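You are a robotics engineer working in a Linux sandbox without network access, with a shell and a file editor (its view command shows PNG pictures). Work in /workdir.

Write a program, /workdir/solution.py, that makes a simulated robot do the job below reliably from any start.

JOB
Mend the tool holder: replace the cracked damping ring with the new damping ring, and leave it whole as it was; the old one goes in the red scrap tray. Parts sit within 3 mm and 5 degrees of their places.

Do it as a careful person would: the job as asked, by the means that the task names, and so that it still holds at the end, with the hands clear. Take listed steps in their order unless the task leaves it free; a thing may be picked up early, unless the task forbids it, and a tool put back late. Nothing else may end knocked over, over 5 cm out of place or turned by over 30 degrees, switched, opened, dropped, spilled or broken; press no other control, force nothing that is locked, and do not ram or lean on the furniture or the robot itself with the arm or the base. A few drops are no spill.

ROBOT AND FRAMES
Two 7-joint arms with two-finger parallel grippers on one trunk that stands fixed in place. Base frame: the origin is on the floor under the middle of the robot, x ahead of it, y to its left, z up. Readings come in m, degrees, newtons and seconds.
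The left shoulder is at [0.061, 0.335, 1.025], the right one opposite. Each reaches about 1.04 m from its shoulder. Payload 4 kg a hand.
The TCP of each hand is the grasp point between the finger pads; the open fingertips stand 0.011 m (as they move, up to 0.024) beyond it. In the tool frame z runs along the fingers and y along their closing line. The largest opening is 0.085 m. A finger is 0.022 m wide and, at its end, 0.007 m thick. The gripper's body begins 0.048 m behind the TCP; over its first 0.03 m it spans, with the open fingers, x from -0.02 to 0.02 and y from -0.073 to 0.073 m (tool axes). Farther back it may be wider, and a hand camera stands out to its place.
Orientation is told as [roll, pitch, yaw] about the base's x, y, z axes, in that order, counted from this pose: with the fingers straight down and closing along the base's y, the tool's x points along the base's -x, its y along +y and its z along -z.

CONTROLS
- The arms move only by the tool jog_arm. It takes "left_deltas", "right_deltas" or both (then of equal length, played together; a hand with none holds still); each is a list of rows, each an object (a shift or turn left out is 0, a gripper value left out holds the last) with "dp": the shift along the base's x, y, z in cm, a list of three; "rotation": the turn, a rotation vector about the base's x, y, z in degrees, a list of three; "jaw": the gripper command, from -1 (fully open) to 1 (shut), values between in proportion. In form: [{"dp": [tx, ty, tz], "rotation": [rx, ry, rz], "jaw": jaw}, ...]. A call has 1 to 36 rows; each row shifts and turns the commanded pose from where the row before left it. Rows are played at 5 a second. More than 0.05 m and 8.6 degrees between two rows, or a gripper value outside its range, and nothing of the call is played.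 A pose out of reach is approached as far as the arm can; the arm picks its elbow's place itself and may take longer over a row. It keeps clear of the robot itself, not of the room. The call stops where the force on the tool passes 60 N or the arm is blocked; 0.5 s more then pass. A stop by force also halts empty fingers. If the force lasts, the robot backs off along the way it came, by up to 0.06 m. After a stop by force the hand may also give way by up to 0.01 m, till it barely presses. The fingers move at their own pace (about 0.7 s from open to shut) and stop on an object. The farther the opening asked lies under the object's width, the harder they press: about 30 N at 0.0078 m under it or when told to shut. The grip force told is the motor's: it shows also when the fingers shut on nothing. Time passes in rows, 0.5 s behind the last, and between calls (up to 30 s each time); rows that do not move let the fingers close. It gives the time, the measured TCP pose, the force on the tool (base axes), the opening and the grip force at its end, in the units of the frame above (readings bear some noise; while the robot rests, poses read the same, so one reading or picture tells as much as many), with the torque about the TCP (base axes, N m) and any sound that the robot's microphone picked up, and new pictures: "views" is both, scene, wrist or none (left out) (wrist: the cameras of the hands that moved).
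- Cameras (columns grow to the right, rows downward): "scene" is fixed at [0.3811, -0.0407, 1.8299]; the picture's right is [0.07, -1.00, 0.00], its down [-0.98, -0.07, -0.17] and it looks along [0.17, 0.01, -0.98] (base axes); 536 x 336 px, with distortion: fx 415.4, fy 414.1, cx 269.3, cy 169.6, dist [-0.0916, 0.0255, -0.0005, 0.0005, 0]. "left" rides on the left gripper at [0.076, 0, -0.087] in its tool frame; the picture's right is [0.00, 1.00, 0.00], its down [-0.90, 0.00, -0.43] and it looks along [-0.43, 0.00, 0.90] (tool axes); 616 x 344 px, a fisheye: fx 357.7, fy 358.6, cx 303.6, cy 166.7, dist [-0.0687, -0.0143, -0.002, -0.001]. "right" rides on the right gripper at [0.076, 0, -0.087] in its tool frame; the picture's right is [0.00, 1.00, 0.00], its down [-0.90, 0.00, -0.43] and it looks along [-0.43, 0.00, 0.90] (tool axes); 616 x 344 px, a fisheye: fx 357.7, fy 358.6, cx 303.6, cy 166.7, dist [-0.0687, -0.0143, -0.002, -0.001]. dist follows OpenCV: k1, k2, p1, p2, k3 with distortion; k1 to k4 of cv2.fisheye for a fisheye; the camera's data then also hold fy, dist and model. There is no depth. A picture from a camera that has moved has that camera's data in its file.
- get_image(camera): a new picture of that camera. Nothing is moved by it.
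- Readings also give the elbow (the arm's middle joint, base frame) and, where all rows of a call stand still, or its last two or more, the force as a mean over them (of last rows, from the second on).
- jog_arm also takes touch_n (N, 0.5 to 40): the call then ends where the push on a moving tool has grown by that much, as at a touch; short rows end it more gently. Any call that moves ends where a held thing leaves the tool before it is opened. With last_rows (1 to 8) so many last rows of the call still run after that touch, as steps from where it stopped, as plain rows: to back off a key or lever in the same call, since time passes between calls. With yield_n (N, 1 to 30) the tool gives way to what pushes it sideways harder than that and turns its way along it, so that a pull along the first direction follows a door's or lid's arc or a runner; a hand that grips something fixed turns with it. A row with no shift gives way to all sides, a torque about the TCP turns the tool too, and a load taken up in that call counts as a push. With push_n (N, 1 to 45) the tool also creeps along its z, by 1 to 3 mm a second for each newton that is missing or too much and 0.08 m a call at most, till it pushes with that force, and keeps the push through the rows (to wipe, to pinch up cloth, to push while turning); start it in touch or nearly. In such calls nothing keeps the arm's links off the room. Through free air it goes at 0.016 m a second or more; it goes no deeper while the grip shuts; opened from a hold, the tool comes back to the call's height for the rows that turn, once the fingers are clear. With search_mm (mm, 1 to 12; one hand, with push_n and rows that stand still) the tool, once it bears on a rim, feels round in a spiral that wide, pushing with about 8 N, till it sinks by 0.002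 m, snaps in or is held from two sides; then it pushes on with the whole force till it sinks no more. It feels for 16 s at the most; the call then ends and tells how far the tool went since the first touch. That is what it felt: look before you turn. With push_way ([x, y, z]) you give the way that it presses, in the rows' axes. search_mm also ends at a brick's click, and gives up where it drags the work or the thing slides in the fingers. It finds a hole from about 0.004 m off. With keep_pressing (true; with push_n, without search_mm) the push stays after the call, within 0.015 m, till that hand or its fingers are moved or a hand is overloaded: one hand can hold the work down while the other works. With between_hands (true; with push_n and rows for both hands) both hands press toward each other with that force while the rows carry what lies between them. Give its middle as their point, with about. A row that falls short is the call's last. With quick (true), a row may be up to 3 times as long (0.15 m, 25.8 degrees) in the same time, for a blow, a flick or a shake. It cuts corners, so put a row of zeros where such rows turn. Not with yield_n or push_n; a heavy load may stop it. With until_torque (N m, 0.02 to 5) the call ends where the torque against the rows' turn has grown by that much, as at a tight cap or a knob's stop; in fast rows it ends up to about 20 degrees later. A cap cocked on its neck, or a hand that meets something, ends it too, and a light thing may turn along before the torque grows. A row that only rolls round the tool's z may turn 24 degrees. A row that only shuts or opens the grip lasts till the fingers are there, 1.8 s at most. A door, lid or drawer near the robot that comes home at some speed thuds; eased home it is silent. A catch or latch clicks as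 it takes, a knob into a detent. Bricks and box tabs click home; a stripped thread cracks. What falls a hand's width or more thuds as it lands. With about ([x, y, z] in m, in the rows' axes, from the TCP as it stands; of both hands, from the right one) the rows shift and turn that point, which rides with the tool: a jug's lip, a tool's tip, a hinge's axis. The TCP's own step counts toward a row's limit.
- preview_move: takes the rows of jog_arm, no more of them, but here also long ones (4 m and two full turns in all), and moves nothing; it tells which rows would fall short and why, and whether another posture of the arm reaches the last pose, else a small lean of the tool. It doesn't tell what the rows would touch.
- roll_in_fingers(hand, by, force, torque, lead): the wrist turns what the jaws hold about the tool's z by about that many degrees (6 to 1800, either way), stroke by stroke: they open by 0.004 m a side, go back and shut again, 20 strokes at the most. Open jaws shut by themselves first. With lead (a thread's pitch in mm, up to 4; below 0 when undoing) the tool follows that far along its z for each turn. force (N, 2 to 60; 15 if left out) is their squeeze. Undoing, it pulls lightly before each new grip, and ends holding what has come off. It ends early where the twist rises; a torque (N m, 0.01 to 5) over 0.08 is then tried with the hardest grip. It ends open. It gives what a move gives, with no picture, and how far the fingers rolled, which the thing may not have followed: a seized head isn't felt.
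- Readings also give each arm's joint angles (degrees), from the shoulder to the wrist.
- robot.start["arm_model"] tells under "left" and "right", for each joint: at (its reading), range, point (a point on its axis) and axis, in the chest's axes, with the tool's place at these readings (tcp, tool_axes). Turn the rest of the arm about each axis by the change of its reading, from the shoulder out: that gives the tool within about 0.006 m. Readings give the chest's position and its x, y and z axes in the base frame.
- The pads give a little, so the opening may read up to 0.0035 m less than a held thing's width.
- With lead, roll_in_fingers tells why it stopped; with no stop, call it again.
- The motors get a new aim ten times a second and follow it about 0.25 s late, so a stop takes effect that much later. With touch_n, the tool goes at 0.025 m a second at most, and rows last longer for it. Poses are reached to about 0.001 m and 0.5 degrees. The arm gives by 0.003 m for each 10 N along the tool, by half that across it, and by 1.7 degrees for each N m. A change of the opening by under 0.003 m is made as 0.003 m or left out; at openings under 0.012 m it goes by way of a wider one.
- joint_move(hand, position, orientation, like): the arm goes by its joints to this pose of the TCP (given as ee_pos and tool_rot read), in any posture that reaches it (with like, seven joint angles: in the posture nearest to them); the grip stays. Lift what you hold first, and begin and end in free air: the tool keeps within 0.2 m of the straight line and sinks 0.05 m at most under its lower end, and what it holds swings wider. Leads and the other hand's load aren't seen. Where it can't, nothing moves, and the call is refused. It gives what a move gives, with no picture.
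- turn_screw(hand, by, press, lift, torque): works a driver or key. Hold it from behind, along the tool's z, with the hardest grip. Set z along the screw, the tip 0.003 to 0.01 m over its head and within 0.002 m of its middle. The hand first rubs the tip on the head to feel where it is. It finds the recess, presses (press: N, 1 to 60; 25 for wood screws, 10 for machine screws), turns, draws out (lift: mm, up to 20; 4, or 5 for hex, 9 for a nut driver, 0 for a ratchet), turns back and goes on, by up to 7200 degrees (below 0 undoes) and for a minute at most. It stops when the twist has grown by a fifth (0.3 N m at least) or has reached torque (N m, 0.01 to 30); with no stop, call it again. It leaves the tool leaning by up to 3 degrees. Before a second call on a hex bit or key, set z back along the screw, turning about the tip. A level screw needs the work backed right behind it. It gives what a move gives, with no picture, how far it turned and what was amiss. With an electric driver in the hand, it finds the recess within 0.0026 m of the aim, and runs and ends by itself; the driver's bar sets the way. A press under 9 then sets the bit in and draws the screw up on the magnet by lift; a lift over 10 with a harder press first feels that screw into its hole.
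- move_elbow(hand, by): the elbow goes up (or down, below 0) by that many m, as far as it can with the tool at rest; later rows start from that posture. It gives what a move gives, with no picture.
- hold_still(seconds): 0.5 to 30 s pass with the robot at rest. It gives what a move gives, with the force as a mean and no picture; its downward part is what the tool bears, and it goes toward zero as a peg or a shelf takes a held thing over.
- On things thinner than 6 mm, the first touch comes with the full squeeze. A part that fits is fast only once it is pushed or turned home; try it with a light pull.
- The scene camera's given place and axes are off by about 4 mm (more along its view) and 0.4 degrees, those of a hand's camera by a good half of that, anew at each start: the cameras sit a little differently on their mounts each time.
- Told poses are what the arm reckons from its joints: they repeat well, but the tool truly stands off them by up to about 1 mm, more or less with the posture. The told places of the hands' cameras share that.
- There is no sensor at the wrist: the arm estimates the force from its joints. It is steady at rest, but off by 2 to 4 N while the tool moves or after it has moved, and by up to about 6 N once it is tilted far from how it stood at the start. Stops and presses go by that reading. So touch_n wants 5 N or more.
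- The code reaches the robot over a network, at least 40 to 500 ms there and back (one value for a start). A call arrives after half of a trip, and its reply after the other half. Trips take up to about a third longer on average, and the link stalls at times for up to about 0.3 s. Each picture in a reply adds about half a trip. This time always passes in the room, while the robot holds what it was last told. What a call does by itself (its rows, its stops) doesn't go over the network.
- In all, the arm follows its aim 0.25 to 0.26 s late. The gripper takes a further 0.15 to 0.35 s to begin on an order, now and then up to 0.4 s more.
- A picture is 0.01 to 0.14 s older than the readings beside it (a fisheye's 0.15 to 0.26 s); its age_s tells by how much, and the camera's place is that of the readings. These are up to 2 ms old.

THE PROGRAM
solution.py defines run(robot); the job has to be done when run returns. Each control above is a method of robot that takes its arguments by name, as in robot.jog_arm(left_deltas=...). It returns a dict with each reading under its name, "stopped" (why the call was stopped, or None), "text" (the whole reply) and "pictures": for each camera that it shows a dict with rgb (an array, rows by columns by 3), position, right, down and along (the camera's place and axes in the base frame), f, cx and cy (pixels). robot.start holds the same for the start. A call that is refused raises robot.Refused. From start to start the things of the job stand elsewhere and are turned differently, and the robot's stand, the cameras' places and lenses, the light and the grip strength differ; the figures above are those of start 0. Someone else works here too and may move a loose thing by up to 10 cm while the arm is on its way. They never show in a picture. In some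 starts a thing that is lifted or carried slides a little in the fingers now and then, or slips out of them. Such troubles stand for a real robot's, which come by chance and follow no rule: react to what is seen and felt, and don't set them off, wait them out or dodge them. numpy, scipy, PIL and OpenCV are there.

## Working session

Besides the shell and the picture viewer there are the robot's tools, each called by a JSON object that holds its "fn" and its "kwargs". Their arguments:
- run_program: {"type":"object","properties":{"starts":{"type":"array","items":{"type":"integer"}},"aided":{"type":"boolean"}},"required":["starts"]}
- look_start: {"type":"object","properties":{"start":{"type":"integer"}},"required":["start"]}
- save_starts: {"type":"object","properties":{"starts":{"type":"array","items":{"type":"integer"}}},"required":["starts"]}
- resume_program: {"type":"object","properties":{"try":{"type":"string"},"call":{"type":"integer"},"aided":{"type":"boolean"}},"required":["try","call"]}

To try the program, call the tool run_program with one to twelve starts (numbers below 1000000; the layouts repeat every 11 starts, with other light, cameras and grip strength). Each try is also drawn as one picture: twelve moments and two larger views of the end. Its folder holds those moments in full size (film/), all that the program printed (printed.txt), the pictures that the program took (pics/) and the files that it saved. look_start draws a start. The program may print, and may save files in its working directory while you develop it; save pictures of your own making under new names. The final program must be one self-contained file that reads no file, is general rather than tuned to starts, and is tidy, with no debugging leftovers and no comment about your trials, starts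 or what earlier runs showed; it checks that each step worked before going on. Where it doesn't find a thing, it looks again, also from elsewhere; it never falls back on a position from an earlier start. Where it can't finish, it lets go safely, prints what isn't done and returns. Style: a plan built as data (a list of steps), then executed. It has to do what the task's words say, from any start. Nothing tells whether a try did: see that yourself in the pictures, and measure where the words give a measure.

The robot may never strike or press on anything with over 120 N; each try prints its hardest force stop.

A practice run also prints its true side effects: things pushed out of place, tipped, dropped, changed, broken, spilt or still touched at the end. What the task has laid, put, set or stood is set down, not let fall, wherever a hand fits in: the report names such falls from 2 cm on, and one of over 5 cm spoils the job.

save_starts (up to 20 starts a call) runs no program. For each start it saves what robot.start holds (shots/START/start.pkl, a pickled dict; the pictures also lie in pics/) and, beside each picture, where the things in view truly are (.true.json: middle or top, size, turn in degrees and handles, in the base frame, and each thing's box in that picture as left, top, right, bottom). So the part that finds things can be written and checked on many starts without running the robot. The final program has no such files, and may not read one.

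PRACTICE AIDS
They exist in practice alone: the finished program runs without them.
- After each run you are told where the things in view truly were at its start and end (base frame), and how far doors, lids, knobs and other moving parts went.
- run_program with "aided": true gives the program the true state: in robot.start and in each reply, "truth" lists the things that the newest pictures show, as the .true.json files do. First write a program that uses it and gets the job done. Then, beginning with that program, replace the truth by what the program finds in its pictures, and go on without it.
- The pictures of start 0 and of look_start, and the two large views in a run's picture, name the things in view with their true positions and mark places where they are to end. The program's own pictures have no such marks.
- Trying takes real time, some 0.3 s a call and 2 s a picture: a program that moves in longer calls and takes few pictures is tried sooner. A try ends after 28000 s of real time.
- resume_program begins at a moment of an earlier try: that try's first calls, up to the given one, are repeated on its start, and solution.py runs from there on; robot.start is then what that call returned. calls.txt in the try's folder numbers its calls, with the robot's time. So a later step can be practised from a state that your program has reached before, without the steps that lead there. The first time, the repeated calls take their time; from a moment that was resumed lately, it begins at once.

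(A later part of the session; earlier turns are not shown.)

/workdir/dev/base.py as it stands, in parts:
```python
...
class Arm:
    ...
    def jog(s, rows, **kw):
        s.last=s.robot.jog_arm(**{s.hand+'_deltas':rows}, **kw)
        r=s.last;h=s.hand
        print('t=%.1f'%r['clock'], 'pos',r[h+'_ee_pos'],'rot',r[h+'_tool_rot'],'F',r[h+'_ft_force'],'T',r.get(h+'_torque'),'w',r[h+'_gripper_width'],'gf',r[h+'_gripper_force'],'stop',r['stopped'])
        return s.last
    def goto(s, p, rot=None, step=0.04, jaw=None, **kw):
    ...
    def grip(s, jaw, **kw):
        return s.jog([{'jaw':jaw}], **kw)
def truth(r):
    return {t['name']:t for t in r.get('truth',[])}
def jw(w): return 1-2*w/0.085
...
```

```bash
cd /workdir; cut -c1-150 runs/004_start0/printed.txt | grep -v '^    \[\]' | head -48; cat > dev/mont.py <<'EOF'
import cv2,glob,numpy as np,sys
def mont(fs,out='tmp/m.png',cols=3,sc=1.0,crop=None):
    ims=[]
    for f in fs:
        im=cv2.imread(f) if isinstance(f,str) else f
        if crop: im=im[crop[1]:crop[3],crop[0]:crop[2]]
        im=cv2.resize(im,None,fx=sc,fy=sc,interpolation=cv2.INTER_CUBIC)
        if isinstance(f,str): cv2.putText(im,f.split('/')[1][:3]+' '+f.split('/')[-1][:-4],(3,14),0,0.5,(0,255,255),1)
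        ims.append(im)
    H=max(i.shape[0] for i in ims);W=max(i.shape[1] for i in ims)
    ims=[cv2.copyMakeBorder(i,0,H-i.shape[0],0,W-i.shape[1],0) for i in ims]
    while len(ims)%cols: ims.append(ims[0]*0)
    cv2.imwrite(out,np.vstack([np.hstack(ims[i:i+cols]) for i in range(0,len(ims),cols)]))
if __name__=='__main__':
    fs=sorted(glob.glob(sys.argv[1]))
    print([f.split('/')[-1] for f in fs])
    mont(fs,cols=int(sys.argv[2]),sc=float(sys.argv[3]),crop=eval(sys.argv[4]) if len(sys.argv)>4 else None)
EOF
python3 dev/mont.py 'runs/004_start0/pics/*right.png' 5 1.2 '(160,0,456,344)'
```

```text
t=20.9 pos [0.5393, -0.1705, 1.0296] rot [0.0, -0.1, 0.1] F [-0.6, -1.5, -0.6] T [0.11, 0.06, 0.06] w 0.042 gf 29.1 stop None
t=22.3 pos [0.541, -0.1697, 0.8908] rot [0.0, -0.2, 0.0] F [2.4, 1.1, -0.7] T [-0.4, 0.65, -0.04] w 0.042 gf 29.3 stop None
t=24.1 pos [0.5399, -0.169, 0.8771] rot [0.0, 0.4, 0.1] F [1.0, -0.5, -0.1] T [-0.01, 0.35, -0.05] w 0.042 gf 29.7 stop stopped in row 6 (right hand):
    ["stopped in row 6 (right hand): the force on the tool changed by as much as was asked; the commanded pose now lies on the row's line, as far alon
t=25.6 pos [0.5399, -0.169, 0.8771] rot [0.0, 0.4, 0.1] F [1.4, -0.6, -0.6] T [0.01, 0.37, -0.07] w 0.07 gf 0.1 stop None
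t=26.7 pos [0.5395, -0.1706, 0.9002] rot [0.1, -0.2, 0.0] F [-1.1, -0.7, 1.4] T [0.11, -0.11, -0.17] w 0.07 gf 0.0 stop None
t=28.3 pos [0.5401, -0.1706, 1.03] rot [0.1, -0.1, 0.0] F [1.3, 0.6, 1.5] T [-0.15, 0.22, -0.07] w 0.07 gf 0.1 stop None
t=30.2 pos [0.5603, -0.0602, 1.0307] rot [0.0, 0.1, 0.0] F [1.7, -1.6, 1.1] T [0.27, 0.42, 0.01] w 0.0848 gf 0.1 stop None
t=32.9 pos [0.56, -0.0591, 0.9696] rot [0.0, -44.9, -0.2] F [2.2, -0.8, 1.2] T [0.04, -0.07, 0.06] w 0.0848 gf 0.1 stop None
t=35.1 pos [0.5601, -0.06, 1.0299] rot [0.2, -0.2, -0.1] F [-1.5, 1.3, -0.6] T [-0.19, -0.07, -0.09] w 0.0848 gf 0.1 stop None
t=36.1 pos [0.6202, -0.0607, 1.0097] rot [-0.3, 0.2, 0.0] F [1.4, 0.3, -0.9] T [-0.1, 0.34, -0.02] w 0.0848 gf 0.0 stop None
t=37.9 pos [0.6203, -0.0597, 0.9566] rot [0.1, 0.2, 0.0] F [1.4, -0.9, 1.3] T [0.05, 0.22, 0.15] w 0.0848 gf 0.0 stop None
t=38.6 pos [0.6202, -0.0595, 0.9573] rot [0.2, -0.3, 0.0] F [0.3, -1.7, 1.3] T [0.08, -0.04, 0.25] w 0.0848 gf 0.0 stop None
t=40.5 pos [0.6201, -0.0599, 0.9576] rot [0.1, -0.3, 0.0] F [0.9, -2.2, 1.4] T [0.11, 0.16, 0.08] w 0.052 gf 29.4 stop None
t=41.7 pos [0.62, -0.06, 0.9589] rot [0.1, -0.3, 0.0] F [0.8, -1.8, 0.0] T [0.12, 0.1, -0.04] w 0.052 gf 29.3 stop None
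t=42.8 pos [0.6201, -0.0599, 0.96] rot [0.1, -0.4, 0.0] F [0.6, -2.0, -0.5] T [0.15, 0.12, 0.07] w 0.052 gf 29.0 stop None
t=44.0 pos [0.6201, -0.0599, 0.9616] rot [0.1, -0.3, 0.0] F [0.9, 0.9, -0.9] T [-0.14, 0.3, -0.04] w 0.052 gf 30.0 stop None
t=45.2 pos [0.62, -0.0599, 0.9632] rot [0.1, -0.3, 0.0] F [0.9, 1.7, -1.2] T [-0.36, 0.16, 0.03] w 0.052 gf 29.5 stop None
t=46.3 pos [0.62, -0.0601, 0.9648] rot [0.1, -0.3, 0.0] F [-0.1, 1.8, -1.0] T [-0.22, -0.01, -0.07] w 0.052 gf 29.1 stop None
t=47.5 pos [0.62, -0.0602, 0.9659] rot [0.1, -0.3, 0.0] F [-0.1, 1.9, -0.7] T [-0.31, 0.04, -0.02] w 0.052 gf 29.5 stop None
t=49.4 pos [0.6199, -0.0597, 1.0368] rot [0.0, -0.3, 0.0] F [1.2, -0.8, -0.4] T [0.11, 0.25, -0.18] w 0.052 gf 29.1 stop None
t=50.8 pos [0.62, -0.1895, 1.0306] rot [0.3, 0.0, 0.1] F [0.5, 0.5, 1.2] T [-0.11, 0.02, -0.13] w 0.052 gf 30.1 stop None
t=52.3 pos [0.6197, -0.1906, 0.9035] rot [-0.4, 0.1, 0.0] F [1.2, 1.5, -0.3] T [-0.23, 0.27, -0.09] w 0.052 gf 29.5 stop None
t=54.6 pos [0.6203, -0.19, 0.8897] rot [0.1, 0.1, 0.0] F [0.4, 0.6, -0.7] T [-0.28, 0.09, 0.15] w 0.052 gf 29.5 stop stopped in row 8 (right hand): th
    ["stopped in row 8 (right hand): the force on the tool changed by as much as was asked; the commanded pose now lies on the row's line, as far alon
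t=56.0 pos [0.6203, -0.19, 0.8897] rot [0.1, 0.1, 0.0] F [0.9, 0.8, -1.0] T [-0.3, 0.1, 0.14] w 0.0752 gf 0.0 stop None
t=57.5 pos [0.6197, -0.1898, 0.9199] rot [0.1, 0.1, 0.0] F [-0.4, 0.2, 1.0] T [0.11, -0.21, -0.12] w 0.0752 gf 0.1 stop None
t=58.8 pos [0.6197, -0.1902, 1.0301] rot [0.1, -0.3, 0.0] F [1.0, -1.2, 0.3] T [0.0, 0.16, -0.07] w 0.0752 gf 0.1 stop None
t=60.3 pos [0.5598, -0.0602, 1.0299] rot [-0.3, -0.1, 0.1] F [0.0, -1.3, 0.0] T [0.23, 0.04, -0.07] w 0.0852 gf 0.2 stop None
t=62.4 pos [0.5599, -0.06, 0.9697] rot [0.4, -44.3, -0.3] F [0.9, 0.7, 0.7] T [0.08, 0.34, -0.01] w 0.0852 gf 0.1 stop None
t=64.6 pos [0.5601, -0.0603, 1.0306] rot [0.0, -0.6, 0.3] F [2.3, 0.7, -0.2] T [-0.3, 0.38, -0.08] w 0.0852 gf 0.0 stop None
t=65.5 pos [0.6203, -0.06, 1.0098] rot [0.1, 0.1, -0.1] F [-0.7, 0.5, 2.3] T [-0.24, -0.12, -0.12] w 0.0852 gf 0.1 stop None
t=69.3 pos [0.6202, -0.0598, 0.9297] rot [0.0, 0.0, -0.1] F [1.5, 0.8, 1.6] T [-0.21, 0.11, 0.21] w 0.0852 gf 0.0 stop None
t=70.1 pos [0.6203, -0.0598, 0.93] rot [0.0, 0.0, -0.1] F [1.5, 0.8, 1.7] T [-0.21, 0.11, 0.19] w 0.0852 gf 0.1 stop None
t=72.2 pos [0.6203, -0.0598, 0.9301] rot [0.0, 0.0, -0.1] F [1.6, 0.6, 1.6] T [-0.13, 0.1, 0.16] w 0.048 gf 28.2 stop None
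t=73.3 pos [0.6201, -0.0598, 0.9319] rot [0.0, 0.0, -0.1] F [1.1, 0.5, 2.9] T [-0.2, 0.1, 0.14] w 0.048 gf 29.2 stop None
t=74.5 pos [0.6199, -0.0598, 0.933] rot [0.0, 0.0, -0.1] F [0.9, 0.1, 2.6] T [-0.23, 0.09, 0.14] w 0.048 gf 28.7 stop None
t=75.7 pos [0.6203, -0.0601, 0.9352] rot [0.0, 0.0, -0.1] F [0.0, -0.2, 1.6] T [-0.08, 0.02, -0.04] w 0.048 gf 28.7 stop None
t=76.8 pos [0.62, -0.06, 0.9363] rot [0.0, 0.0, -0.1] F [-0.4, -0.4, 1.5] T [-0.17, -0.18, -0.18] w 0.048 gf 29.0 stop None
t=78.0 pos [0.62, -0.06, 0.9378] rot [0.0, 0.0, -0.1] F [-0.1, -0.5, 1.7] T [-0.1, -0.28, -0.06] w 0.048 gf 29.0 stop None
t=79.2 pos [0.62, -0.0602, 0.9391] rot [0.0, 0.0, -0.1] F [-0.6, 0.4, 0.6] T [-0.2, -0.06, -0.17] w 0.048 gf 28.5 stop None
t=81.8 pos [0.6198, -0.0598, 1.0195] rot [0.0, -0.1, -0.1] F [1.1, -0.1, 0.8] T [-0.05, 0.23, 0.13] w 0.0292 gf 26.9 stop None
t=83.2 pos [0.5604, 0.075, 1.0299] rot [-0.1, -0.2, -0.1] F [0.7, 0.0, 1.0] T [-0.07, 0.05, 0.01] w 0.0292 gf 26.9 stop None
t=84.7 pos [0.5603, 0.075, 0.8947] rot [0.1, 0.2, -0.1] F [1.2, 1.6, 0.8] T [-0.17, 0.17, -0.05] w 0.0292 gf 27.0 stop None
t=86.7 pos [0.5597, 0.0749, 0.8832] rot [0.1, 0.2, 0.0] F [1.1, -1.0, 2.2] T [0.09, 0.21, 0.05] w 0.0292 gf 26.9 stop stopped in row 7 (right hand): t
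    ["stopped in row 7 (right hand): the force on the tool changed by as much as was asked; the commanded pose now lies on the row's line, as far alon
t=88.0 pos [0.5597, 0.0749, 0.8832] rot [0.1, 0.2, 0.0] F [1.2, -0.7, 1.9] T [0.1, 0.2, 0.07] w 0.0652 gf 0.0 stop None
t=89.5 pos [0.5603, 0.0752, 0.9199] rot [-0.2, 0.1, 0.4] F [0.7, 1.5, -0.5] T [-0.25, 0.06, -0.07] w 0.0652 gf 0.1 stop None
['019_right.png', '022_right.png', '025_right.png', '029_right.png', '031_right.png', '035_right.png', '044_right.png', '047_right.png', '050_right.png', '054_right.png', '056_right.png', '060_right.png', '069_right.png', '073_right.png', '075_right.png', '079_right.png', '082_right.png']
```

View /workdir/tmp/m.png

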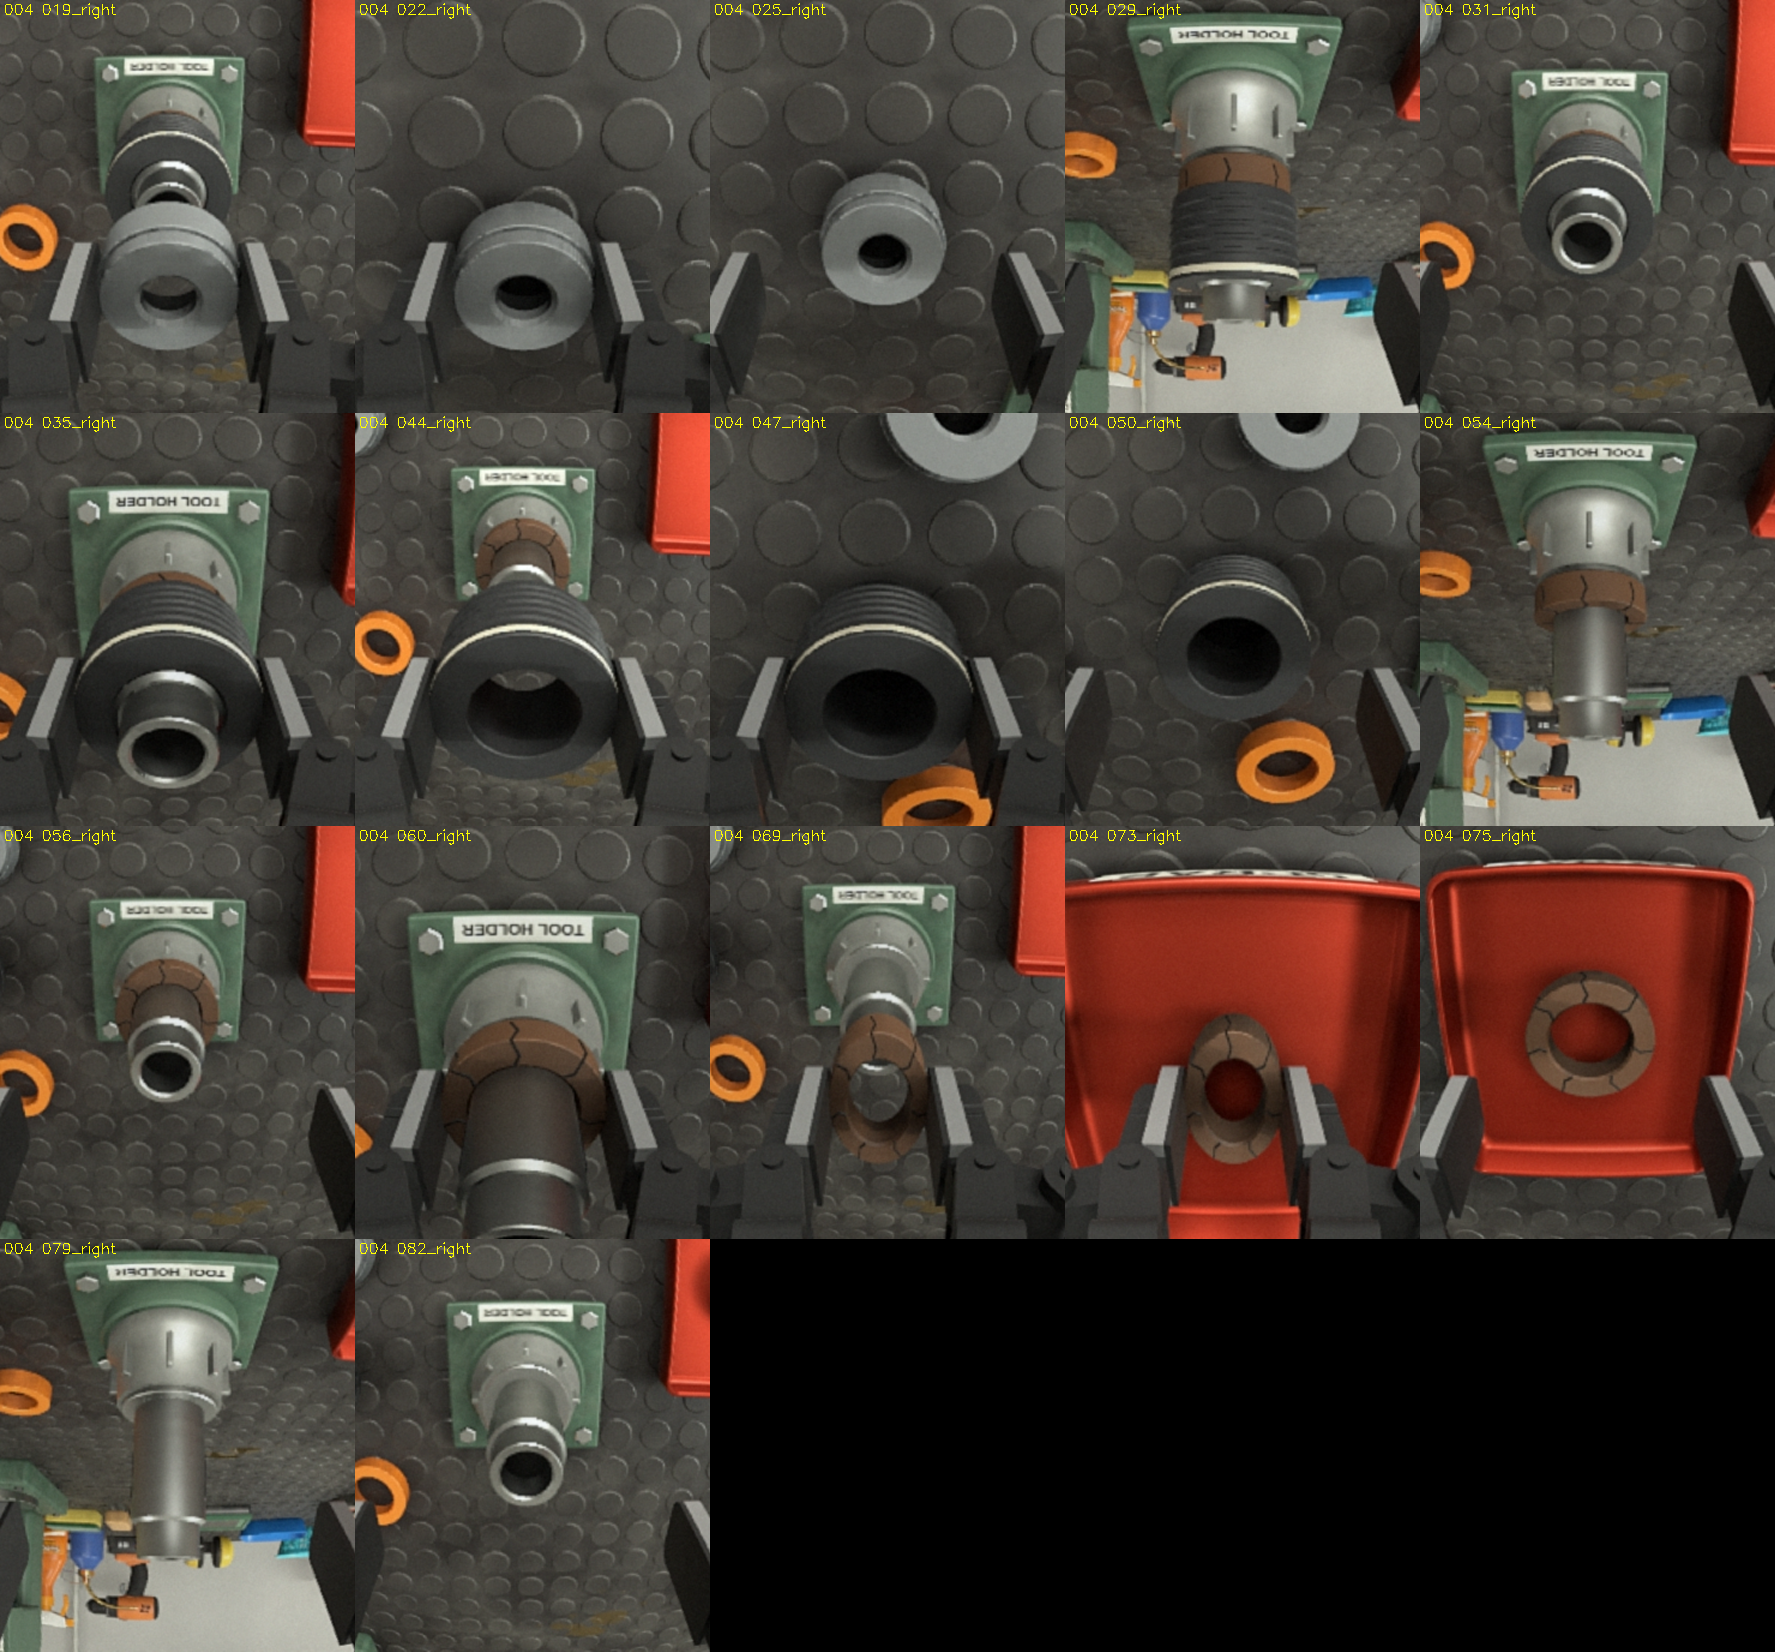

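```bash
cd /workdir; cat > dev/cam.py <<'EOF'
import numpy as np, cv2, json
class Cam:
    def __init__(s,p):
        s.rgb=p['rgb']; s.o=np.array(p['position'],float)
        s.R=np.array([p['right'],p['down'],p['along']],float)
        u,_,v=np.linalg.svd(s.R); s.R=u@v
        s.f=np.array([p['f'],p.get('fy',p['f'])]); s.c=np.array([p['cx'],p['cy']]); s.k=np.array(p['dist'],float); s.fish=p['model']=='fisheye'
    def project(s,P):
        q=(np.asarray(P,float)-s.o)@s.R.T
        if s.fish:
            r=np.hypot(q[...,0],q[...,1]); t=np.arctan2(r,q[...,2]); t2=t*t
            d=t*(1+t2*(s.k[0]+t2*(s.k[1]+t2*(s.k[2]+t2*s.k[3]))))
            xy=q[...,:2]*(d/np.maximum(r,1e-9))[...,None]
        else:
            x=q[...,0]/q[...,2]; y=q[...,1]/q[...,2]; r2=x*x+y*y
            k1,k2,p1,p2,k3=s.k
            g=1+r2*(k1+r2*(k2+r2*k3))
            xy=np.stack([x*g+2*p1*x*y+p2*(r2+2*x*x),y*g+p1*(r2+2*y*y)+2*p2*x*y],-1)
        return xy*s.f+s.c
    def ray(s,uv):
        uv=np.asarray(uv,float).reshape(-1,1,2)
        K=np.array([[s.f[0],0,s.c[0]],[0,s.f[1],s.c[1]],[0,0,1]])
        xy=(cv2.fisheye.undistortPoints(uv,K,s.k) if s.fish else cv2.undistortPoints(uv,K,s.k)).reshape(-1,2)
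        d=np.c_[xy,np.ones(len(xy))]@s.R
        return d/np.linalg.norm(d,axis=1,keepdims=True)
    def on_z(s,uv,z):
        d=s.ray(uv); return s.o+d*((z-s.o[2])/d[:,2])[:,None]
def load(f):
    p=json.load(open(f[:-4]+'.json')); p['rgb']=cv2.imread(f)[:,:,::-1].copy(); return Cam(p)
def ortho(cam,c,z,half,res):
    n=int(2*half/res); g=(np.arange(n)-(n-1)/2)*res
    X,Y=np.meshgrid(g,g,indexing='ij')
    uv=cam.project(np.stack([c[0]+X,c[1]+Y,np.full_like(X,z)],-1)).astype(np.float32)
    return cv2.remap(cam.rgb,uv[...,0],uv[...,1],cv2.INTER_CUBIC)
EOF
cat > tmp/a.py <<'EOF'
import sys; sys.path.insert(0,'dev')
from cam import *; from mont import mont
def side(f,c):
    cam=load(f); res=0.0002
    ys=np.arange(-0.04,0.04,res); zs=np.arange(0.985,0.845,-res)
    Z,Y=np.meshgrid(zs,ys,indexing='ij')
    uv=cam.project(np.stack([np.full_like(Z,c[0]),c[1]+Y,Z],-1)).astype(np.float32)
    im=cv2.remap(cam.rgb,uv[...,0],uv[...,1],cv2.INTER_CUBIC)[:,:,::-1].copy()
    for z in np.arange(0.85,0.985,0.01):
        v=int((0.985-z)/res); cv2.line(im,(0,v),(60,v),(0,255,255),1); cv2.putText(im,'%.2f'%z,(0,v-2),0,0.4,(0,255,255))
    for y in np.arange(-0.03,0.031,0.005):
        u=int((y+0.04)/res); cv2.line(im,(u,0),(u,20),(0,255,255),1)
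    print(cam.o)
    return im
c=(0.62,-0.06)
ims=[side('runs/004_start0/pics/%03d_right.png'%i,c) for i in (29,54,79)]+[side('runs/002_start0/pics/004_right.png',c)]
mont(ims,cols=4)
EOF
python3 tmp/a.py
```

```text
[ 0.4461 -0.0591  0.9785]
[ 0.4462 -0.0606  0.9798]
[ 0.447  -0.0605  0.979 ]
[ 0.4506 -0.0609  0.9893]
```

View /workdir/tmp/m.png

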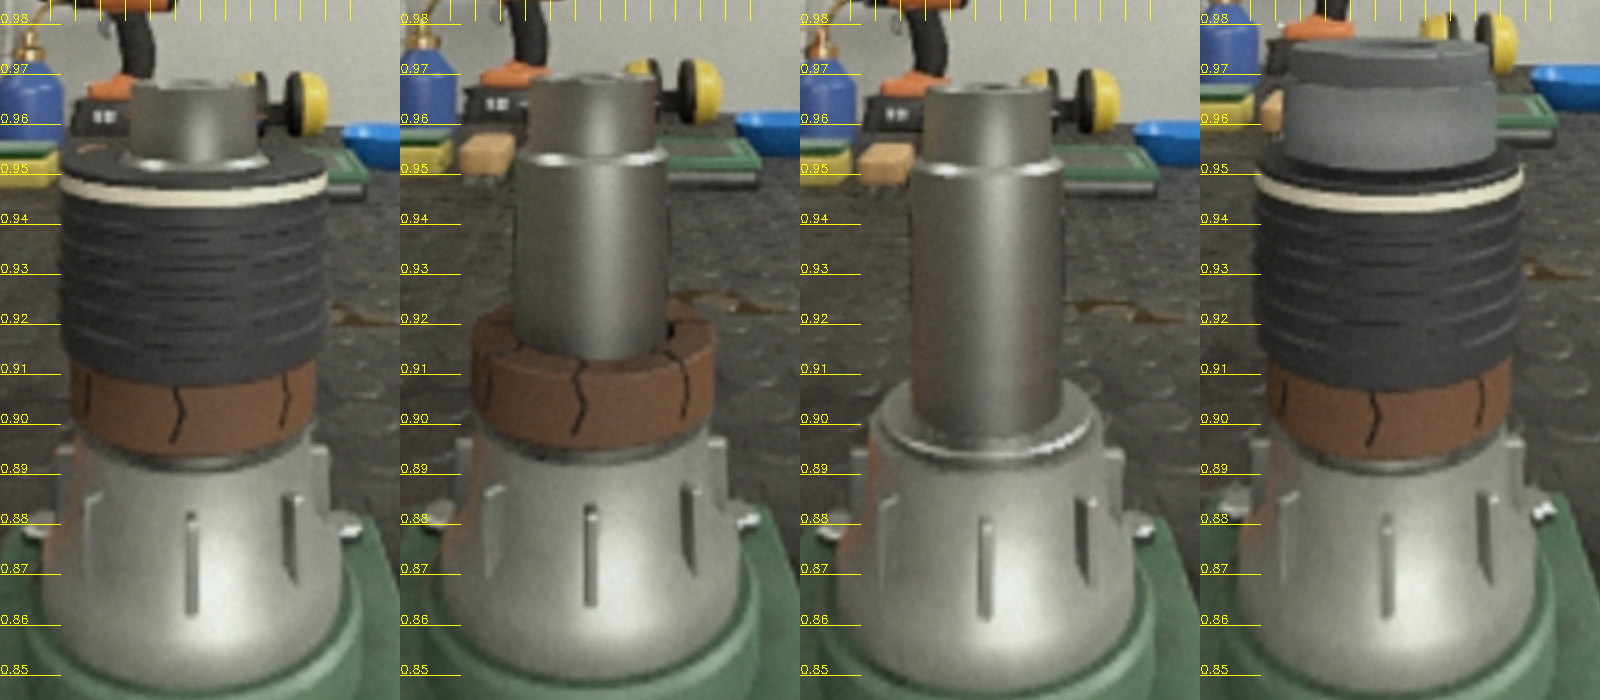

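```bash
cd /workdir; sed -i "s/print('t=%.1f'.*/print('t=%.1f'%r['clock'], r[h+'_ee_pos'],r[h+'_tool_rot'],'F',r.get(h+'_mean force',r[h+'_ft_force']),'w',r[h+'_gripper_width'],'gf',r[h+'_gripper_force'],(r['stopped'] or '')[:70],r.get('heard',''))/" dev/base.py; cat dev/base.py > solution.py; cat >> solution.py <<'EOF'
def tr(r,n):
    t=truth(r).get(n)
    print('     ',n,t and (t['centre'],t['yaw'],t['tilt'],t['size']))
def run(robot):
    c=np.array([0.62,-0.06])
    a=Arm(robot,'right')
    p=[0.699,-0.165]
    a.goto([*p,1.02],[0,0,0])
    a.goto([*p,0.90],[0,0,0],jaw=jw(0.062))
    a.goto([*p,0.8745],[0,0,0],step=0.005)
    a.goto([*p,0.8745],[0,0,0],step=0.005,views='wrist')
    a.grip(jw(0.045),views='wrist')
    a.goto([*p,1.01],[0,0,0],step=0.02)
    a.goto([*c,1.01],[0,0,0],step=0.02)
    tr(a.goto([*c,1.00],[0,0,0],step=0.02,views='wrist'),'new damping ring')
    a.goto([*c,0.983],[0,0,0],step=0.005)
    for i in range(8):
        a.jog([{'dp':[0,0,-0.2]},{},{},{}])
    tr(a.jog([{}],views='wrist'),'new damping ring')
    a.goto([*c,0.935],[0,0,0],step=0.004,touch_n=15)
    for i in range(5):
        a.jog([{'dp':[0,0,-0.2]},{},{},{}])
    tr(a.jog([{}],views='wrist'),'new damping ring')
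    a.grip(jw(0.07))
    tr(a.goto([*c,1.03],[0,0,0],step=0.02,views='wrist'),'new damping ring')
    p=[0.62,-0.19]
    a.goto([*p,1.03],[0,0,0])
    a.goto([*p,0.92],[0,0,0])
    a.goto([*p,0.8897],[0,0,0],step=0.005)
    a.grip(1)
    a.goto([*p,1.025],[0,0,0],step=0.02)
    a.goto([*c,1.025],[0,0,0],step=0.02)
    a.goto([*c,1.01],[0,0,0],step=0.02)
    tr(a.goto([*c,0.95],[0,0,0],step=0.004,touch_n=12,views='wrist'),'locking sleeve')
    a.grip(jw(0.07))
    tr(a.goto([*c,1.03],[0,0,0],step=0.02,views='wrist'),'locking sleeve')
    p=[0.54,-0.169]
    a.goto([*p,1.03],[0,0,0])
    a.goto([*p,0.92],[0,0,0])
    a.goto([*p,0.877],[0,0,0],step=0.005)
    a.grip(1)
    a.goto([*p,1.01],[0,0,0],step=0.02)
    a.goto([*c,1.01],[0,0,0],step=0.02)
    a.goto([*c,1.0],[0,0,0],step=0.02)
    a.goto([*c,0.990],[0,0,0],step=0.003)
    for i in range(12):
        tr(a.jog([{'dp':[0,0,-0.15]},{},{},{}],views='wrist'),'dust cap')
    a.grip(jw(0.07))
    tr(a.goto([*c,1.03],[0,0,0],step=0.02,views='wrist'),'dust cap')
EOF
```

```text
(no output)
```

{"fn": "resume_program", "kwargs": {"try": "004_start0", "call": 65, "aided": true}}

```text
start 0: the program ran to its end; ended at 188 s after 59 calls; force stops 0; side effects: none; picture: runs/005_start0/film.png
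truly, at the start (base frame, m): new damping ring middle [0.699, -0.165, 0.857], turned 135.0 degrees; locking sleeve middle [0.62, -0.06, 0.936], turned -90.0 degrees; dust cap middle [0.62, -0.06, 0.964], turned -90.0 degrees; cracked damping ring middle [0.62, -0.06, 0.912], turned -90.0 degrees; scrap tray top [0.56, 0.075, 0.854], turned -90.0 degrees; red scrap tray middle [0.56, 0.075, 0.861], turned -90.0 degrees
truly, at the end (base frame, m): new damping ring middle [0.62, -0.061, 0.912], turned 135.0 degrees; locking sleeve middle [0.619, -0.06, 0.936], turned -90.0 degrees; dust cap middle [0.62, -0.06, 0.964], turned -90.0 degrees; cracked damping ring middle [0.559, 0.075, 0.861], turned -90.0 degrees; scrap tray top [0.56, 0.075, 0.854], turned -90.0 degrees; red scrap tray middle [0.56, 0.075, 0.861], turned -90.0 degrees; face gear middle [0.655, -0.31, 0.857], turned -90.0 degrees; ball bearing started in its seat middle [0.775, -0.35, 0.872], slid to 0.0 (shut 0.0, open 0.006); motor end shield middle [0.775, -0.35, 0.86], turned -90.0 degrees; press ram middle [0.94, -0.27, 1.042], slid to 0.0 (shut 0.0, open 0.032)
truly, parts that move: ball bearing started in its seat slides from 0 (shut) to 6 (open) mm: 0 at the start, 0 to 0 on the way, 0 at the end; press ram slides from 0 (shut) to 32 (open) mm: 0 at the start, 0 to 0 on the way, 0 at the end; fuse test key slides from 0 (shut) to 2 (open) mm: -0 at the start, -0 to -0 on the way, -0 at the end; armature tester switch turns from -9 (shut) to 9 (open) degrees: -9 at the start, -9 to -9 on the way, -9 at the end
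[-0.1, -0.1, -0.3] F [-0.6, -1.1, -0.7] w 0.0348 gf 28.5  
t=164.7 [0.6206, -0.0597, 1.0096] [0.2, 0.1, 0.2] F [-0.8, 0.2, 1.7] w 0.0348 gf 28.4  
t=166.1 [0.6196, -0.0598, 1.0] [-0.1, -0.3, -0.1] F [-0.5, -0.9, 0.9] w 0.0416 gf 30.0  
t=167.8 [0.6204, -0.0604, 0.9895] [0.4, 0.4, -0.1] F [0.5, 0.6, -0.5] w 0.042 gf 30.2  
t=169.2 [0.6205, -0.0605, 0.9888] [0.4, 0.3, -0.1] F [1.16, 1.56, -0.69] w 0.042 gf 29.6  
      dust cap ([0.62, -0.06, 0.972], -90.0, 1, [0.042, 0.042, 0.02])
t=170.6 [0.6207, -0.0602, 0.9871] [0.4, 0.3, -0.1] F [-0.39, 1.93, 0.39] w 0.042 gf 29.8  
      dust cap ([0.62, -0.06, 0.97], -90.0, 1, [0.042, 0.042, 0.02])
t=172.0 [0.6207, -0.0602, 0.9855] [0.4, 0.3, -0.1] F [0.61, 0.91, 0.85] w 0.042 gf 29.8  
      dust cap ([0.62, -0.06, 0.969], -90.0, 1, [0.042, 0.042, 0.02])
t=173.4 [0.6205, -0.0603, 0.9842] [0.4, 0.3, -0.1] F [0.07, 1.25, 0.65] w 0.042 gf 29.6  
      dust cap ([0.62, -0.06, 0.967], -90.0, 1, [0.042, 0.042, 0.02])
t=174.8 [0.6205, -0.0602, 0.9826] [0.4, 0.3, -0.1] F [1.28, 1.14, 1.71] w 0.042 gf 29.8  
      dust cap ([0.62, -0.06, 0.966], -90.0, 1, [0.042, 0.042, 0.02])
t=176.2 [0.6204, -0.06, 0.9818] [0.4, 0.3, -0.1] F [1.13, 0.82, 3.78] w 0.042 gf 29.9  
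      dust cap ([0.62, -0.06, 0.965], -90.0, 1, [0.042, 0.042, 0.02])
t=177.6 [0.6204, -0.06, 0.9817] [0.3, 0.2, -0.1] F [0.88, 0.66, 6.02] w 0.042 gf 29.3  
      dust cap ([0.62, -0.06, 0.965], -90.0, 0, [0.042, 0.042, 0.02])
t=179.0 [0.6204, -0.0599, 0.9816] [0.4, 0.1, -0.1] F [0.26, 0.31, 8.49] w 0.042 gf 30.0  
      dust cap ([0.62, -0.06, 0.965], -90.0, 0, [0.042, 0.042, 0.02])
t=180.4 [0.6204, -0.0599, 0.9816] [0.4, 0.1, -0.1] F [-0.18, 0.07, 9.94] w 0.042 gf 29.6  
      dust cap ([0.62, -0.06, 0.965], -90.0, 1, [0.042, 0.042, 0.02])
t=181.8 [0.6205, -0.0598, 0.9815] [0.4, 0.1, -0.1] F [-0.53, -0.15, 11.17] w 0.042 gf 29.9  
      dust cap ([0.621, -0.06, 0.965], -90.0, 1, [0.042, 0.042, 0.02])
t=183.2 [0.6202, -0.0602, 0.9805] [0.3, 0.1, -0.1] F [-3.21, -1.57, 11.53] w 0.042 gf 29.5  snap
      dust cap ([0.62, -0.06, 0.964], -90.0, 0, [0.042, 0.042, 0.02])
t=184.6 [0.6201, -0.0602, 0.9805] [0.3, -0.2, -0.1] F [-2.92, -1.43, 12.08] w 0.042 gf 30.4  
      dust cap ([0.62, -0.06, 0.964], -90.0, 0, [0.042, 0.042, 0.02])
t=186.4 [0.6201, -0.0602, 0.9805] [0.2, -0.2, -0.1] F [-0.49, 0.02, 0.9] w 0.07 gf 0.1  
t=187.6 [0.6194, -0.0598, 1.021] [0.2, 0.4, -0.1] F [0.1, 0.9, 1.0] w 0.07 gf 0.0  
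      dust cap ([0.62, -0.06, 0.964], -90.0, 0, [0.042, 0.042, 0.02])
```

```bash
cd /workdir; cut -c1-150 runs/005_start0/printed.txt | head -52; python3 dev/mont.py 'runs/005_start0/pics/*right.png' 6 1.0 '(160,60,456,344)' >/dev/null; python3 - <<'EOF'
import cv2
im=cv2.imread('/workdir/tmp/m.png'); cv2.imwrite('/workdir/tmp/m.png',im[:284*2])
EOF
```

```text
t=99.0 [0.6982, -0.1646, 1.0209] [0.1, 0.2, -0.1] F [0.3, -0.2, 1.0] w 0.0852 gf 0.2  
t=100.3 [0.6996, -0.165, 0.8997] [0.0, -0.3, -0.2] F [0.7, 0.1, 1.3] w 0.062 gf 0.0  
t=102.1 [0.6982, -0.1653, 0.8741] [0.0, -0.1, 0.3] F [0.2, 1.3, 1.9] w 0.062 gf 0.1  
t=102.8 [0.6996, -0.1653, 0.8747] [0.0, -0.2, -0.2] F [0.7, -0.2, 2.0] w 0.062 gf 0.1  
t=104.2 [0.6995, -0.1649, 0.8752] [0.0, -0.1, -0.2] F [1.44, -0.26, 2.39] w 0.0456 gf 0.7  
t=106.3 [0.6988, -0.1649, 1.0105] [-0.4, 0.2, 0.3] F [-0.6, -0.9, 1.9] w 0.0456 gf 1.2  
t=108.3 [0.6198, -0.0596, 1.0091] [-0.1, -0.2, -0.2] F [0.7, -1.1, 1.4] w 0.0456 gf 1.4  
t=109.1 [0.6195, -0.0601, 1.0002] [0.3, 0.2, 0.3] F [1.0, -1.9, 2.2] w 0.0456 gf 0.6  
      new damping ring ([0.62, -0.06, 0.982], 135.0, 0, [0.048, 0.048, 0.013])
t=110.5 [0.6203, -0.0602, 0.9831] [0.2, -0.2, -0.3] F [-1.0, -1.0, 1.0] w 0.0476 gf 5.2  
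t=111.8 [0.6202, -0.0602, 0.9816] [0.3, -0.3, -0.3] F [-0.29, -0.05, 0.36] w 0.048 gf 8.8  
t=113.2 [0.6202, -0.0601, 0.979] [0.3, -0.2, -0.3] F [-0.28, 0.42, 0.68] w 0.048 gf 8.7  
t=114.5 [0.6205, -0.0602, 0.9771] [0.3, -0.2, -0.3] F [0.26, 2.56, -0.28] w 0.048 gf 9.0  
t=115.9 [0.6203, -0.0599, 0.975] [0.3, -0.2, -0.3] F [-1.01, 1.44, 0.42] w 0.048 gf 8.8  
t=117.3 [0.6204, -0.06, 0.9729] [0.3, -0.3, -0.3] F [0.7, 0.67, -0.31] w 0.048 gf 9.0  
t=118.6 [0.6202, -0.0601, 0.971] [0.3, -0.2, -0.3] F [0.61, 0.66, 0.02] w 0.048 gf 8.9  
t=120.0 [0.6202, -0.06, 0.969] [0.3, -0.2, -0.3] F [-0.23, 0.47, 1.17] w 0.048 gf 8.7  
t=121.3 [0.6202, -0.0599, 0.9671] [0.3, -0.2, -0.3] F [0.23, -0.78, 0.67] w 0.048 gf 8.9  
t=122.1 [0.6202, -0.0599, 0.9671] [0.3, -0.3, -0.3] F [0.21, -0.92, 0.68] w 0.048 gf 9.1  
      new damping ring ([0.62, -0.06, 0.949], 135.0, 0, [0.048, 0.048, 0.013])
t=124.5 [0.6203, -0.0603, 0.9347] [-0.3, 0.2, 0.2] F [0.9, 1.3, -1.4] w 0.048 gf 8.8  
t=125.9 [0.6203, -0.0601, 0.9326] [-0.3, 0.2, 0.2] F [1.16, 2.28, -0.05] w 0.048 gf 8.9  
t=127.2 [0.6202, -0.0604, 0.9306] [-0.3, 0.2, 0.2] F [0.45, 0.49, 0.76] w 0.048 gf 9.2  
t=128.6 [0.6202, -0.0604, 0.9301] [-0.2, 0.1, 0.2] F [-0.22, -0.63, 2.96] w 0.048 gf 9.7  
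t=129.9 [0.6203, -0.0605, 0.9296] [-0.2, 0.1, 0.2] F [-0.61, -0.93, 5.0] w 0.048 gf 8.9  
t=131.3 [0.6205, -0.0604, 0.9289] [-0.3, 0.0, 0.2] F [-0.58, -1.04, 6.47] w 0.048 gf 8.8  
t=132.1 [0.6205, -0.0604, 0.9289] [-0.2, 0.0, 0.2] F [-0.44, -1.0, 6.5] w 0.048 gf 9.2  
      new damping ring ([0.62, -0.06, 0.912], 135.0, 0, [0.048, 0.048, 0.013])
t=133.7 [0.6205, -0.0605, 0.9289] [-0.3, 0.2, 0.2] F [0.93, -0.4, 0.42] w 0.0704 gf 0.1  
t=135.4 [0.6198, -0.0597, 1.0258] [-0.2, 0.1, -0.2] F [-0.9, 0.3, 0.2] w 0.0704 gf 0.0  
      new damping ring ([0.62, -0.061, 0.912], 135.0, 0, [0.048, 0.048, 0.013])
t=136.8 [0.62, -0.1896, 1.0302] [0.5, 0.1, -0.1] F [-0.1, -0.1, 0.6] w 0.0704 gf 0.1  
t=138.0 [0.6194, -0.1899, 0.9197] [-0.2, -0.3, 0.3] F [1.6, -1.8, 0.9] w 0.0704 gf 0.0  
t=140.0 [0.6212, -0.1908, 0.8896] [-0.3, 0.3, -0.3] F [0.8, -1.4, 2.2] w 0.0704 gf 0.0  
t=141.8 [0.6204, -0.1903, 0.8903] [-0.3, 0.2, -0.3] F [0.49, -1.77, 2.36] w 0.052 gf 30.0  
t=143.8 [0.62, -0.1903, 1.0242] [0.3, -0.1, 0.2] F [-0.5, -1.0, 1.9] w 0.052 gf 29.8  
t=146.0 [0.6197, -0.0604, 1.0254] [0.0, -0.1, -0.2] F [0.4, -0.5, -1.3] w 0.052 gf 30.0  
t=146.9 [0.6201, -0.0595, 1.0096] [0.0, -0.1, 0.2] F [-0.8, -1.8, -0.3] w 0.052 gf 29.7  
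t=150.8 [0.6209, -0.0597, 0.9581] [-0.1, 0.1, 0.2] F [-1.6, 1.3, 1.1] w 0.052 gf 29.3 stopped in row 15 (right hand): the force on the tool changed by
      locking sleeve ([0.62, -0.06, 0.936], -90.0, 0, [0.052, 0.052, 0.035])
t=152.0 [0.6197, -0.0598, 0.9583] [-0.1, 0.1, 0.2] F [-0.67, 0.66, 1.12] w 0.07 gf 0.1  
t=153.4 [0.6202, -0.0602, 1.0293] [0.0, 0.0, -0.3] F [1.9, -0.3, -1.1] w 0.07 gf 0.2  
      locking sleeve ([0.619, -0.06, 0.936], -90.0, 0, [0.052, 0.052, 0.035])
t=154.8 [0.5405, -0.1686, 1.0307] [0.1, 0.1, 0.3] F [-0.7, 2.4, 0.4] w 0.07 gf 0.2  
t=155.9 [0.54, -0.1688, 0.9191] [-0.1, 0.1, -0.3] F [-1.2, 0.1, 0.7] w 0.07 gf 0.0  
t=158.3 [0.5403, -0.1691, 0.8769] [-0.1, 0.0, 0.2] F [-0.5, -0.3, 1.4] w 0.07 gf 0.1  
t=160.8 [0.5405, -0.1692, 0.8773] [-0.1, 0.0, 0.2] F [-0.16, -0.72, 1.46] w 0.0348 gf 28.7  
t=162.8 [0.5391, -0.169, 1.0104] [-0.1, -0.1, -0.3] F [-0.6, -1.1, -0.7] w 0.0348 gf 28.5  
t=164.7 [0.6206, -0.0597, 1.0096] [0.2, 0.1, 0.2] F [-0.8, 0.2, 1.7] w 0.0348 gf 28.4  
t=166.1 [0.6196, -0.0598, 1.0] [-0.1, -0.3, -0.1] F [-0.5, -0.9, 0.9] w 0.0416 gf 30.0  
t=167.8 [0.6204, -0.0604, 0.9895] [0.4, 0.4, -0.1] F [0.5, 0.6, -0.5] w 0.042 gf 30.2  
t=169.2 [0.6205, -0.0605, 0.9888] [0.4, 0.3, -0.1] F [1.16, 1.56, -0.69] w 0.042 gf 29.6  
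```

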